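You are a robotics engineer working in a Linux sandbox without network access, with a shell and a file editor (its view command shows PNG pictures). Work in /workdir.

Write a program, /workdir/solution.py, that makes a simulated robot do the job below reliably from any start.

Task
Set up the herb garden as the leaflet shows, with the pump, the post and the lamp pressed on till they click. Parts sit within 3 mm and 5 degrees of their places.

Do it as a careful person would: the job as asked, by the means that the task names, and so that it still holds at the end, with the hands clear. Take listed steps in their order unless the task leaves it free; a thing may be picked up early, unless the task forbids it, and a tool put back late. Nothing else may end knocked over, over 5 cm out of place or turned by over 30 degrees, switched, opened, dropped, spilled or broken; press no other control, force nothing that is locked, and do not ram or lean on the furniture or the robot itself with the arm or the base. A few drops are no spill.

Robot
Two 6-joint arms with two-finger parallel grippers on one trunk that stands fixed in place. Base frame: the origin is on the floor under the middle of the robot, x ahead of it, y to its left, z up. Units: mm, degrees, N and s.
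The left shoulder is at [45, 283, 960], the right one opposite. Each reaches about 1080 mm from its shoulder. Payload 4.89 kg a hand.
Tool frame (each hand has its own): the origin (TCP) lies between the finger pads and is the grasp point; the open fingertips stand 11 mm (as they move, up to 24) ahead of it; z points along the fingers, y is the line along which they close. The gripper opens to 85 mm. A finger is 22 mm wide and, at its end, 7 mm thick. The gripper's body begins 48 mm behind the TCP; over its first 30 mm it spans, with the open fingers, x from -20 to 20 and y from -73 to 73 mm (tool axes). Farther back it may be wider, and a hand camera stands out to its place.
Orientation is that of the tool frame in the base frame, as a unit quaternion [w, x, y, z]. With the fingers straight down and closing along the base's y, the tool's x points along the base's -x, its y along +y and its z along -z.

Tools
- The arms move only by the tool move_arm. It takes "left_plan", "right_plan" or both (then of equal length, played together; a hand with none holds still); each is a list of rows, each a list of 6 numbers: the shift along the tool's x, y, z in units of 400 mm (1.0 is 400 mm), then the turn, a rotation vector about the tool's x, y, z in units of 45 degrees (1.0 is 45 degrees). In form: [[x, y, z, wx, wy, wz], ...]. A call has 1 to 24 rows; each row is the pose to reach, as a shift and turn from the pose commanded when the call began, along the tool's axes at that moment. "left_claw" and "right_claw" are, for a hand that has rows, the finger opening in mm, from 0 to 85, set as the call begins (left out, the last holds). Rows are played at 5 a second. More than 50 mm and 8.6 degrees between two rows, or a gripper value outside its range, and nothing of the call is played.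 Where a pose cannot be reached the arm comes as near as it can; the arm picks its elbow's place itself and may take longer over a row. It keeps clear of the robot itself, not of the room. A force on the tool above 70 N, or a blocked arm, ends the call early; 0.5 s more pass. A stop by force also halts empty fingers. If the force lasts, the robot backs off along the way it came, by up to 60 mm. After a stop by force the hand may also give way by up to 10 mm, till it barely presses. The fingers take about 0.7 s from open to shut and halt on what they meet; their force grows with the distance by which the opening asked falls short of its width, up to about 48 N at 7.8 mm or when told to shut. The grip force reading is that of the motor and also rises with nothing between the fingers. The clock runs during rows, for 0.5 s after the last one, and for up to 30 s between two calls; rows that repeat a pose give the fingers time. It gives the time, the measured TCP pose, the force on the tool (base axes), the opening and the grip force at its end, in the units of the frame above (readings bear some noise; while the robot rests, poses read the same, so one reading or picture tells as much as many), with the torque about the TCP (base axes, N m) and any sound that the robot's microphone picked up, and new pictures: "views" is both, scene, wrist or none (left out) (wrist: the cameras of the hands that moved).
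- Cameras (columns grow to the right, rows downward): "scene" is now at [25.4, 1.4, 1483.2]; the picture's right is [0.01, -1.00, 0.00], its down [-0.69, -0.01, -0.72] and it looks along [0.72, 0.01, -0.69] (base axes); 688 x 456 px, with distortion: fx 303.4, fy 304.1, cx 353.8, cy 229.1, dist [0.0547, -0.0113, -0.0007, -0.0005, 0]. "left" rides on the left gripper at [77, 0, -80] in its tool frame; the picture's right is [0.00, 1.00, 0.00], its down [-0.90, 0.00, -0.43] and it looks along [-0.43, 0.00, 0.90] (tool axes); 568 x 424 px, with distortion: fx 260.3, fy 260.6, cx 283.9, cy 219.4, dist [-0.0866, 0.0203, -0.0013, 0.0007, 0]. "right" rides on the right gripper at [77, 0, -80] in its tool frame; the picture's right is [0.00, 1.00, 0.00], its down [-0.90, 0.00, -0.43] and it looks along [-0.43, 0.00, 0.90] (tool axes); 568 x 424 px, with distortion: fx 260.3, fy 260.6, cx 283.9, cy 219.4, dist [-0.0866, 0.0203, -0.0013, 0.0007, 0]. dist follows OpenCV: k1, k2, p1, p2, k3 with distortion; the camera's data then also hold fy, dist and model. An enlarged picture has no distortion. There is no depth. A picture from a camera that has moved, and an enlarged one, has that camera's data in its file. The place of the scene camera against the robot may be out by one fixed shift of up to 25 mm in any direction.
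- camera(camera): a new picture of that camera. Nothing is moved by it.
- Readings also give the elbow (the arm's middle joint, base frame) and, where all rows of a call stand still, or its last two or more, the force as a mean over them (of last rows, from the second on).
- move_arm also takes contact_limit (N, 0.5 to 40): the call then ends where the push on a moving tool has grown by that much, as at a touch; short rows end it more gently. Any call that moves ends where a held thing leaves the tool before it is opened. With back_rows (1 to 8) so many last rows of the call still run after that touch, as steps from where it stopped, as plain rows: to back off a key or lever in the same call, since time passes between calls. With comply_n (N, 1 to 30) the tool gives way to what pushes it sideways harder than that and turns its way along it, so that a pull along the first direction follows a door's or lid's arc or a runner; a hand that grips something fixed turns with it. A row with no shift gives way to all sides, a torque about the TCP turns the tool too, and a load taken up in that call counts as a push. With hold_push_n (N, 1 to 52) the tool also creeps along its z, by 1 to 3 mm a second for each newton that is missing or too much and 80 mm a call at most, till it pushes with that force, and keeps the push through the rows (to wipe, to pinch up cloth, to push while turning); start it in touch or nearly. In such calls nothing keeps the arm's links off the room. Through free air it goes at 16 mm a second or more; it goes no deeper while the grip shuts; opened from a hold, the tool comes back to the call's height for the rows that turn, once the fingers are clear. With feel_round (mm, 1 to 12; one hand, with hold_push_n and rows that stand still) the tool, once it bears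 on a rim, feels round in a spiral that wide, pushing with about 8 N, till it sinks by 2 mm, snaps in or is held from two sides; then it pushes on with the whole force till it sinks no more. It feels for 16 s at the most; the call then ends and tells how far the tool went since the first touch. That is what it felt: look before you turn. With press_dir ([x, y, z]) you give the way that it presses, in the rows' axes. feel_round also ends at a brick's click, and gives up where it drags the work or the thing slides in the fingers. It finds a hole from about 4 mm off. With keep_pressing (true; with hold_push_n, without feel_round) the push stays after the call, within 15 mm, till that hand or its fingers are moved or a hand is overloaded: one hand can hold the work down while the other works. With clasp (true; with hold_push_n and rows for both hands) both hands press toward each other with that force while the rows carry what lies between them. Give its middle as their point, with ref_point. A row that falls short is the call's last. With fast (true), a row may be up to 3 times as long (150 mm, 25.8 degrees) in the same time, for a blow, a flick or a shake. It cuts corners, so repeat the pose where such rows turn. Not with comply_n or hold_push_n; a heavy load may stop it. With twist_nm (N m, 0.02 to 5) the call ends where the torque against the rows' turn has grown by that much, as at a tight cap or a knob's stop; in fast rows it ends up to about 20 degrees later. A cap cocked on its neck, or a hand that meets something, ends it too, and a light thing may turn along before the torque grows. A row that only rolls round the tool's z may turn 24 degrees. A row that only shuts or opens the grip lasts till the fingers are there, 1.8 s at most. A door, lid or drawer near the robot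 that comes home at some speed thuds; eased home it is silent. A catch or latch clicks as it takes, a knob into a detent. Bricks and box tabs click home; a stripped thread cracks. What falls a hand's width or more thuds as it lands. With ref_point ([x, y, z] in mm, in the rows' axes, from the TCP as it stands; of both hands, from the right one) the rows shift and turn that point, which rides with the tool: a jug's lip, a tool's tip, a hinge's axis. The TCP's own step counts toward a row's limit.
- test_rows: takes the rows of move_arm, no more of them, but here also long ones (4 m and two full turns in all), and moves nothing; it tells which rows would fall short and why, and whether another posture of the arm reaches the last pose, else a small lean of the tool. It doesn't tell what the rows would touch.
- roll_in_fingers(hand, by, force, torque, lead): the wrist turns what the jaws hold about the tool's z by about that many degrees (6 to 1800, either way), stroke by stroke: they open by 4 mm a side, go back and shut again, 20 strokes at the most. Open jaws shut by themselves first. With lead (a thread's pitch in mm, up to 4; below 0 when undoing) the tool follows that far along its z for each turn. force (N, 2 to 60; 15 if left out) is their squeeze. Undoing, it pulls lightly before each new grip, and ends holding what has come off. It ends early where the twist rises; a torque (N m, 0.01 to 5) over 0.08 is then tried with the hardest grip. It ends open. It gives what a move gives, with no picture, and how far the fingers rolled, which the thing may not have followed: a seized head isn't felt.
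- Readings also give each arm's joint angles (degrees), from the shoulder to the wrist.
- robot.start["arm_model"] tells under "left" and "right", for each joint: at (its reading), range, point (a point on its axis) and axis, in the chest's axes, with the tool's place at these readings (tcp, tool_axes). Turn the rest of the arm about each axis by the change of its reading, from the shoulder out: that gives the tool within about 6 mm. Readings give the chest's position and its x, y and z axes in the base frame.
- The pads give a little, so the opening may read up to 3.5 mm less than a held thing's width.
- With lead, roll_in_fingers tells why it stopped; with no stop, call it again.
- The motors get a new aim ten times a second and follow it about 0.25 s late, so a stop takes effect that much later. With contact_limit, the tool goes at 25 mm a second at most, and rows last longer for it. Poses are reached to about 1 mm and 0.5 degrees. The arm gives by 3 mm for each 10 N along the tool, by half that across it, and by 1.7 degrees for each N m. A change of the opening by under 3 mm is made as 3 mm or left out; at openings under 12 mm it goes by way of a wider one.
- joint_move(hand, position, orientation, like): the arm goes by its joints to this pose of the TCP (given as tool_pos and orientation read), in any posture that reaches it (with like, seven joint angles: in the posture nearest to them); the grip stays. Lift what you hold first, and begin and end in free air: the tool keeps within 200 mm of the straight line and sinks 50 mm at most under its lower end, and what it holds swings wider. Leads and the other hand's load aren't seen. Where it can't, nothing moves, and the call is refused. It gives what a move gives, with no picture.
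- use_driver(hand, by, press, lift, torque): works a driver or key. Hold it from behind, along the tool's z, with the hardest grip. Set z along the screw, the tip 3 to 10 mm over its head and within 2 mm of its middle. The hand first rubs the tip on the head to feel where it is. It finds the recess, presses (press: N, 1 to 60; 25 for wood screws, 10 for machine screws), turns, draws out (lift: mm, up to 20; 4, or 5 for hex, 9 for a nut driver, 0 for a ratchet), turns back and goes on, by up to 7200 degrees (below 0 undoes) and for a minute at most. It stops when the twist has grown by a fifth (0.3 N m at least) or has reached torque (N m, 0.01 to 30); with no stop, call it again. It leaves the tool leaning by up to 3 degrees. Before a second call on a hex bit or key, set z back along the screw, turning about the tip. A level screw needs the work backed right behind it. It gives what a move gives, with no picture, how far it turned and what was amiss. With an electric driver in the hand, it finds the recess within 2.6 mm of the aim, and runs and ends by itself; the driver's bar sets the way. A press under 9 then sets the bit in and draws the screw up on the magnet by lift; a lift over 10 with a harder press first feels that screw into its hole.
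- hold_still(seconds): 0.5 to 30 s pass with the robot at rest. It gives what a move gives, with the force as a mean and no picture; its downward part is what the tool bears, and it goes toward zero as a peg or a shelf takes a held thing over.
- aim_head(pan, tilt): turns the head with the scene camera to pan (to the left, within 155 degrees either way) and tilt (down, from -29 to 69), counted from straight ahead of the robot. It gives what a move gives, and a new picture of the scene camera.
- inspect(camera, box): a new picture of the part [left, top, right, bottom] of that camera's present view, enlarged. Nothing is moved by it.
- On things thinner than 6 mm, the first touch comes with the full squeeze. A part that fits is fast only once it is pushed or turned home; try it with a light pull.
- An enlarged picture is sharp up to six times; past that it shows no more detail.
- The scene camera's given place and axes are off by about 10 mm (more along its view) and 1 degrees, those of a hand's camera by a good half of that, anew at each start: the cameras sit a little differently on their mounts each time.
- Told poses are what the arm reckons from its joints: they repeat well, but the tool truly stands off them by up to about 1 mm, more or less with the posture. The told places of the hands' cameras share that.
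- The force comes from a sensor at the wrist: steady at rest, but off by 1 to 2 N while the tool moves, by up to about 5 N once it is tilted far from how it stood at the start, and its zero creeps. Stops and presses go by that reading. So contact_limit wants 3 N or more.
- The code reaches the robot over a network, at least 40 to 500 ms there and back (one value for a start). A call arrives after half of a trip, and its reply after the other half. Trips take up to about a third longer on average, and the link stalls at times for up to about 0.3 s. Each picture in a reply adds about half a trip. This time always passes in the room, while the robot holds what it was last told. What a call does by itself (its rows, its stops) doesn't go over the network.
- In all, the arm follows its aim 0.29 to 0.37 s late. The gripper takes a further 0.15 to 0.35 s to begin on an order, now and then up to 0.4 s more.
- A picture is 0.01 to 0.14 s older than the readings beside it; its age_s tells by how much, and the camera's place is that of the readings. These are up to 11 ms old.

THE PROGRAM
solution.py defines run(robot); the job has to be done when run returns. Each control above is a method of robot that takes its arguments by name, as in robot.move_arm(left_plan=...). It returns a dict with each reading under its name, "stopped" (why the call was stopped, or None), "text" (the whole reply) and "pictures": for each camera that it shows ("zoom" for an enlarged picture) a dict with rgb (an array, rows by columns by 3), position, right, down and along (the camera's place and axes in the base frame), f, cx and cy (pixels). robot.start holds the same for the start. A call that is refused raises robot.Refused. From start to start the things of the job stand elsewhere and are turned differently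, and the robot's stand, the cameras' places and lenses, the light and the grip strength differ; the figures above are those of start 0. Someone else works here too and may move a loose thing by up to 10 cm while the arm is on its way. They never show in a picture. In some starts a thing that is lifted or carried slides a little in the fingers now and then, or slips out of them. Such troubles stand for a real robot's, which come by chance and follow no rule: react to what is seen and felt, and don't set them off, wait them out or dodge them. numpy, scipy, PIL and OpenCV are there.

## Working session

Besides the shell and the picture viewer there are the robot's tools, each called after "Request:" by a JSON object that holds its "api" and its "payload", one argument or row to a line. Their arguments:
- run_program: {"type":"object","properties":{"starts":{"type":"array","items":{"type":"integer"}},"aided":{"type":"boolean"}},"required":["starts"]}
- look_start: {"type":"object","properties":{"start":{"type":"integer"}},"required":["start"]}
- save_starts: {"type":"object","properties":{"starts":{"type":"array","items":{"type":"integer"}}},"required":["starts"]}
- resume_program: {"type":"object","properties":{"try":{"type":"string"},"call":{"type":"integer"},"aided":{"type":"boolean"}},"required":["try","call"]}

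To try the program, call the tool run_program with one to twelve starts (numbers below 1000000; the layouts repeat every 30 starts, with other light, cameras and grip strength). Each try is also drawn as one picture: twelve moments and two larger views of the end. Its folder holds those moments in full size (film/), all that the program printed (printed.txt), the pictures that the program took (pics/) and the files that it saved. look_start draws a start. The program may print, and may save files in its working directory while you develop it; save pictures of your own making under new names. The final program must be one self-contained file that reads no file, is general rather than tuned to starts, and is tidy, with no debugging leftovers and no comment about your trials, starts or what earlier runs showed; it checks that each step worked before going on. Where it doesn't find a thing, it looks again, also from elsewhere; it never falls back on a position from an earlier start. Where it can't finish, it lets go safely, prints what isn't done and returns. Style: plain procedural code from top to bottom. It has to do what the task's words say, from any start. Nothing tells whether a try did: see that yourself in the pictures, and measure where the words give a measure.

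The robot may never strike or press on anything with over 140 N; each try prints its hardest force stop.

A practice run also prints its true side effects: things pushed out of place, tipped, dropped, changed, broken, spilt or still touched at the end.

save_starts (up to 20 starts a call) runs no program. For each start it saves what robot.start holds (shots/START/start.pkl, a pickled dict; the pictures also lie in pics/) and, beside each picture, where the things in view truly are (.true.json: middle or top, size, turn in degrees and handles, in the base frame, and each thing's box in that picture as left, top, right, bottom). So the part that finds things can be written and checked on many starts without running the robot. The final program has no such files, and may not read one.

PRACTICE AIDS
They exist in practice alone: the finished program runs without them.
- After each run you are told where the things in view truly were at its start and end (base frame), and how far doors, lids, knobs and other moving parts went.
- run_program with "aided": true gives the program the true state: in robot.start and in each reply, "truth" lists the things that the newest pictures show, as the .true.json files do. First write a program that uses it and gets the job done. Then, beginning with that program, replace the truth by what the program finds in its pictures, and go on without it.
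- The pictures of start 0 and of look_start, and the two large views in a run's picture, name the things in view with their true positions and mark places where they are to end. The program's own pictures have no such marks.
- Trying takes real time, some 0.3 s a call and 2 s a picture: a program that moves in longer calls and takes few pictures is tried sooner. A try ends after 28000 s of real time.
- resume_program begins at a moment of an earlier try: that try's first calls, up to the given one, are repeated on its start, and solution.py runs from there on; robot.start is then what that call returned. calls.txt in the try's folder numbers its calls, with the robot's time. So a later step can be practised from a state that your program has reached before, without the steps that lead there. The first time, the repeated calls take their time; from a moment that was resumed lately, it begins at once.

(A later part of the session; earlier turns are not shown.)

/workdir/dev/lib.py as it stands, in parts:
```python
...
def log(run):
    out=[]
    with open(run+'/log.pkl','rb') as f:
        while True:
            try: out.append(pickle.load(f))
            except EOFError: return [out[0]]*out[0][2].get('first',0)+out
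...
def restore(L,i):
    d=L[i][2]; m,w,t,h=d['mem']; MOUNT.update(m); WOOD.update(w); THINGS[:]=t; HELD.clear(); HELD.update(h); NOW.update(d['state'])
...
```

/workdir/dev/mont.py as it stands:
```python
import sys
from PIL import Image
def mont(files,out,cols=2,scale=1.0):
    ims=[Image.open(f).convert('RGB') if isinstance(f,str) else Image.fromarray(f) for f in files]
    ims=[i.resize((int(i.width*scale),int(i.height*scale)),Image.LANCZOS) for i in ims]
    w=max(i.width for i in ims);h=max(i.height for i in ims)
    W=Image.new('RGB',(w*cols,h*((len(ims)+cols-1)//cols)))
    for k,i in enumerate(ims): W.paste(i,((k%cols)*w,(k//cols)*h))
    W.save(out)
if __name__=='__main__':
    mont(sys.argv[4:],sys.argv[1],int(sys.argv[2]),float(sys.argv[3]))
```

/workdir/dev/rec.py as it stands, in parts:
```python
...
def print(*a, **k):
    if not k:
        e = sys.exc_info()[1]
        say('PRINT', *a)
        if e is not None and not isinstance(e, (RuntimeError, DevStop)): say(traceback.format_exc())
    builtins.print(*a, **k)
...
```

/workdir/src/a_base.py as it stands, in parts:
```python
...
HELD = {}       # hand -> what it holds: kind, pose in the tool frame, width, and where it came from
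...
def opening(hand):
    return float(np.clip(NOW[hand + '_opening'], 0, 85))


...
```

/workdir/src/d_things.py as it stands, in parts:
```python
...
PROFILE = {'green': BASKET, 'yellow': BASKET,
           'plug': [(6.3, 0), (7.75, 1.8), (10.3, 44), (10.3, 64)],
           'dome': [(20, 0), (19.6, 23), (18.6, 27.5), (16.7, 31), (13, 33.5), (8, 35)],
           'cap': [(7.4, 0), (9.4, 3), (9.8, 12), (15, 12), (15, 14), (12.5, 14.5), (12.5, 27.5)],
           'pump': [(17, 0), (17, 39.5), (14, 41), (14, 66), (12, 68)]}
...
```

View /workdir/v/a.png

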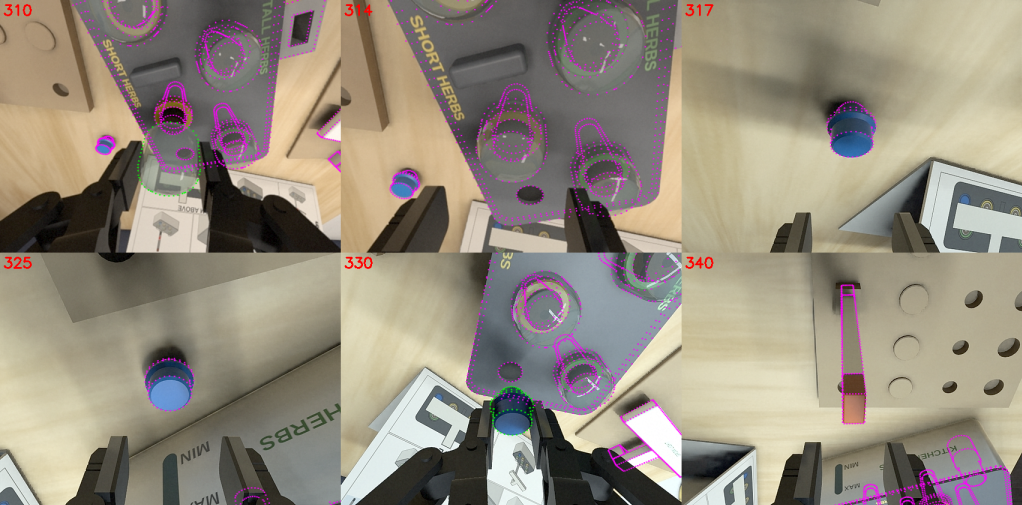

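```bash
cd /workdir; export OMP_NUM_THREADS=1; cat > dev/s3.py <<'E'
exec(open('/workdir/dev/lib.py').read())
import re,collections
D=collections.defaultdict(list)
for run in sorted(glob.glob('/workdir/runs/03[1-4]*')):
    tx=open(run+'/trace.txt').read(); L=log(run)
    lines=tx.split('\n')
    for j,l in enumerate(lines):
        m=re.match(r' *(\d+) +\d+ +insert (\w+) (\w+)',l)
        if m and m[3] in PROFILE and int(m[1])<len(L):
            restore(L,int(m[1]))
            if m[2] in HELD:
                lo=[x for x in lines[j:j+14] if '=lower' in x]
                e=opening(m[2])-HELD[m[2]]['width']; D[m[3]].append(e)
                if e>1.2: print(run[-12:],m[1],m[3],'%.1f'%e,[x.split()[3] for x in lo])
for k,v in D.items(): print(k,len(v),np.percentile(v,[0,5,50,95,99,100]))
E
python3 dev/s3.py; for n in 120 125 130 135; do echo $n $(cat src/*.py | awk -v n=$n 'length>n' | wc -l); done; python3 -m black --version; python3 -m pyflakes --version; python3 -m pycodestyle --version
```

```text
/031_start17 114 yellow 13.5 []
034_start127 458 dome 4.2 ['24.80', '14.29', '14.69', '14.19', '14.09', '13.99', '14.49']
green 56 [-4.  -1.6 -0.5  0.   0.1  0.1]
yellow 37 [-1.6  -1.3  -0.5   0.1   8.68 13.5 ]
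plug 88 [-0.7 -0.7 -0.1  0.3  0.3  0.3]
dome 92 [-2.35 -1.65 -1.15 -0.3   0.15  4.15]
pump 19 [-1.1  -0.83 -0.5   0.1   0.1   0.1 ]
cap 10 [-1.1  -1.1  -0.6  -0.09 -0.02  0.  ]
120 62
125 25
130 12
135 4
python3.13: No module named black
python3.13: No module named pyflakes
python3.13: No module named pycodestyle
```

```bash
cd /workdir; cp -r src /tmp/src_before_tidy; awk 'length>120{print FILENAME":"FNR": "$0}' src/*.py | sed 's/^src\///'
```

```text
a_base.py:255:                                      key=lambda way: (1 + 2 * (hand in HELD)) * way[0] + .8 * way[1] + .6 * abs(way[2])):
a_base.py:273:         margin = min((clearance(hand, path, balls, solids) - (room + growth).min(1).clip(max=25)).min() for solids, room in hazards)
b_camera.py:35:     return dict(pixels_of(shot['rgb'].astype('f4')), hand=hand, tool=tool(hand), f=shot['f'], centre=np.array([shot['cx'], shot['cy']]))
b_camera.py:58:     corners = np.array([(11, y, tip - 3), (7, y, tip - 1), (11, y + 7, tip - 3), (11, y, tip - 38), (8, y + 14, tip - 21),
b_camera.py:112:     merit = np.minimum(sight, 25) - .05 * norm(eyes - target, axis=1) - np.maximum(angle_between(eyes - target, UP) - 28, 0)
c_fit.py:7:     return np.c_[start + (np.arange(count)[:, None] + .5) / count * (end - start), np.tile(unit(end - start), (count, 1))]
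c_fit.py:28:     ((-10.4, 42.8, -25.7), (-10.4, 42.8, -1.7)), ((7.6, 42.35, 9.3), (-2.4, 42.35, 9.3)), ((11.6, 44, 6.8), (11.6, 48, 6.8)),
c_fit.py:47:     merit = np.sqrt(middle) * (middle > before) * (middle >= after) * (middle < 99) * np.exp(-.5 * (steps[2:-2] / reach) ** 2)
c_fit.py:49:     offsets = steps[2:-2][best[1]] + .25 * (before - after)[best] / np.minimum((before - 2 * middle + after)[best], -1e-6)
d_things.py:13: PLACE = {'pump': (-100.3, -27.4, -81.8), 'deck': (0, 0, 4.5), 'post': (0, 80, -34.2), 'lamp': (0, 0, 180.3)}    # in the tank
d_things.py:14: SUNK = {'green': 48, 'yellow': 48, 'plug': 44, 'dome': 0, 'cap': 12}                                  # below the deck's top
d_things.py:21: MARKS = {'green': [(12, 58)], 'yellow': [(12, 58)], 'plug': [], 'dome': [(18.6, 0)], 'cap': [], 'pump': [(17, 27), (12, 68)]}
d_things.py:28:         'deck': np.vstack([frame((0, 0, 0), 135, 65, 15, 8), ring(FILL_HOLE + (0,), 10.2)] + [ring(h + (0,), 13.75) for h in HOLES]),
d_things.py:33: BULK = {'tank': [((0, y, -47), (135, 1.5, 47)) for y in (-63.5, 63.5)] + [((x, 0, -47), (1.5, 65, 47)) for x in (-133.5, 133.5)]
d_things.py:85:                 rows.append(line(*(centre + np.insert(signs, axis, end) * half for end in (-1, 1)), min(half[axis] / 4, 4)))
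e_find.py:24:                 'yellow': ramp(blue, -.12, -.3) * ramp(green + .25 * blue, -.03, .03) * ramp(green + .45 * blue, .2, .1),
e_find.py:28:                 'pump': np.maximum(ramp(blue, .5, .8), ramp(blue, 0, .12) * ramp(light, -.55, -.85)) * ramp(green, .1, .03),
e_find.py:48:     floor = grid(np.arange(-edge, nx + edge), np.arange(-edge, ny + edge), [0]).reshape(nx + 2 * edge, -1, 3) * cell + [*low, 0]
e_find.py:52:         for (i, j, z), weight in zip(np.round(points / [cell, cell, 4]).astype(int) + [edge, edge, 0], weights.tolist()):
e_find.py:64:     """A layer function: how well the pictures, of which there should be at least so many, agree that points have a kind's colour."""
e_find.py:67:         return ((np.nansum(values, 0) / np.maximum(np.isfinite(values).sum(0), min(len(pictures), least))) ** 2).astype('f4')
e_find.py:121:     outside = np.vstack([grid(range(-110, 111, 20), [-37], [-8]), grid((-105, -80, -55, -32, 32, 55, 80, 105), [37], [-8]),
e_find.py:146:         ridge += np.nan_to_num(np.minimum(norm(middle - left, axis=2), norm(middle - right, axis=2)).clip(max=2), nan=.5).mean(1)
f_hold.py:6: # Heights on a round part: of the fingertips in a hold from the top (and their rise with its slant), of holds from the side.
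f_hold.py:10: HOVER = {'green': 58, 'yellow': 58, 'plug': 63, 'dome': 20, 'cap': 20, 'pump': 22, 'deck': 22, 'post': 48, 'lamp': 28, 'tank': 12}
f_hold.py:43:                 for depth, width, yaw in ((7, 12, 0), (3.5, 20, 90)) for flip in (0, 180) for s in SLANTS for side in (90, -90)]
f_hold.py:45:         rows = [((x, 0, -6), 3 - abs(s) / 6, 49, flip, 180 + s, 0) for x in (-45, 45, -80, 80) for flip in (0, 180) for s in SLANTS]
f_hold.py:52:                 for flip in (0, 180) for s in SLANTS if kind != 'post' or s > -20]     # the post's foot has to stay in view
f_hold.py:61:         awkward = np.select([passes, stands & (np.abs(slants) < 75)], [.7 * awkward + 15 * (tools[:, 2, 0] > 0), 35], 80)
f_hold.py:71:     return np.array([(norm(apply(hold, theirs[:, :3])[:, None] - apply(giving, mine[:, :3]), axis=2) - theirs[:, 3:] - mine[:, 3]).min()
f_hold.py:85:     return np.array([turn('z', yaw) for yaw in range(0, 360, 15 if kind in PROFILE else 180 if kind == 'post' else 360)])
f_hold.py:195:     merit = .15 * np.minimum(space, 70) + .05 * np.minimum((spots[:, :2] - corner).min(1), 130) + .1 * np.minimum(spare - 20, 0)
f_hold.py:209:             poses = (shift(*spot[:2], 0) @ np.array(group)[:, None] @ symmetries(kind) @ inv(load['pose'])).reshape(-1, 4, 4)
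f_hold.py:213:             totals = merit - penalty - .03 * lean.min() - .004 * np.abs(spins[:-1] - spins[-1]) - 200 * (lean.min() > 76)
f_hold.py:214:             totals += 3 * (room_at(hand, poses, width, 10, solids) - 7).clip(max=0) - 50 * ~reachable(hand, raised(poses, 100), 10, 160)
g_see.py:25:     for target, yaw, lean, distance in [(middle, *view) for view in views] + [((980, 40, 830), -20 * SIDE[hand], 35, 520)]:
g_see.py:70:     """Renew the pose of a thing that is not round; it counts as lost unless more than a least share of its edges shows."""
g_see.py:115:     return [without(p, known('leaflet') + known('post', *PROFILE, fitted=True)) for p in pictures], spot[:2] - 160, spot[:2] + 160
g_see.py:147:     if score > .4 and sum(difference(T, rack)) > 4 and best_fit(pictures, 'rack', [rack], (1, 1, 1, .1, .1, .3))[1] < score - .15:
g_see.py:168:         slack = {'deck': LYING, 'lamp': TUMBLED, 'post': (4, 4, 1, .5, .5, 4) if T[2, 2] > .99 else (6, 6, 4, 2, 2, 6)}[kind]
g_see.py:199:     fits = [refine(clear, old, outline, (slack, slack, 1, .1, .1, slack), CLOSE[k:]) for slack, k in ((1, 2), (FREE, 0))]
g_see.py:200:     score, T = max(((support(clear, T, outline) - .01 * sum(difference(T, old)), T) for T in fits), key=lambda fit: fit[0])
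h_do.py:36:             merit = hold_options(hand, thing, place)[3].max() - 3 * (way_up(thing['pose']) != 'top') - 4 * (hand != near)
h_do.py:46:     """Go just above the best hold on a thing, if wary after a look from around. Returns pose, width and spread, or None."""
h_do.py:58:     if fit_loose(pictures + [snap(hand, middle_of(kind, before), 200)], thing) and before[:3, 2] @ thing['pose'][:3, 2] > 0:
h_do.py:84:     act('move_arm', **{hand + '_plan': rows_of(np.array([step] * 7))}, hold_push_n=force, press_dir=down.tolist(), **options)
h_do.py:89:     """Press harder and harder, till a click or down to a depth, and make up for the arm's giving way. Returns the height reached."""
h_do.py:112:     k = np.argmax(np.minimum(room, 6) + .15 * view - .004 * np.abs(spins - now) - .03 * np.maximum(np.abs(spins) - 130, 0))
h_do.py:128:     """Bring the held thing just over its place by what the hand's camera shows. Returns the tool's pose for the place."""
h_do.py:145:         seen = kind == 'lamp' or (fit_seat(picture, kind) if kind == 'deck' else fit_garden([picture]))     # the lamp hides it all
h_do.py:199:     touched = slide(hand, raised(goal, 24), 6, grip=0, contact_limit=6) or slide(hand, raised(goal, -6), 2, contact_limit=3)
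h_do.py:252:     turns = [pointing_down(SIDE[taker] * yaw, lean) @ turn('z', spin) for yaw in (50, 70, 90) for lean in (40, 55, 70, 85) for spin in range(0, 360, 30)]
h_do.py:263:         merit = ease[k] + safety - .1 * np.maximum(angle_between(near[:, :3, 2], -UP), angle_between(poses[:, :3, 2], -UP))
h_do.py:268:         best = max(best, (merit.max(), poses[merit.argmax()] @ load['pose'], tools[k], widths[k]), key=lambda option: option[0])
i_run.py:9:     strains += [least_strain(hand, 'pump', places @ pose(PLACE['pump']), tools[::24], awkward[::24]) - 12 for hand in SIDE]
i_run.py:10:     holes = [least_strain('right', 'green', places @ shift(*hole, -44), tools[::24], awkward[::24]) for hole in HOLES + [FILL_HOLE]]
i_run.py:17:     return np.array([flat(start[:3, 3] + k * (goal - start)[:3, 3], yaw_of(start) + k * angle) for k in np.linspace(0, 1, 9)])
i_run.py:92: STEPS = ([('pump', None), ('deck', None)] + list(zip(['green'] * 3 + ['yellow'] * 2, HOLES)) + [('plug', hole) for hole in HOLES]
i_run.py:94: REVIEWED = [('plug', HOLES[0]), ('dome', HOLES[0]), ('post', None), ('lamp', None)]     # steps that begin with a look at all the holes
i_run.py:99:     """Look whether the deck lies level on the rim, and follow the tank if it was drawn along. Returns its pose, or None."""
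i_run.py:187:     gone = [(kind, hole) for hole, kind in uppermost.items() if not (shows(pictures, kind, hole) or sits('right', kind, hole))]
i_run.py:206:                 if spot is not None and norm((spot - place_of(kind, hole)[:3, 3])[:2]) < 10:     # it may have dropped in
```

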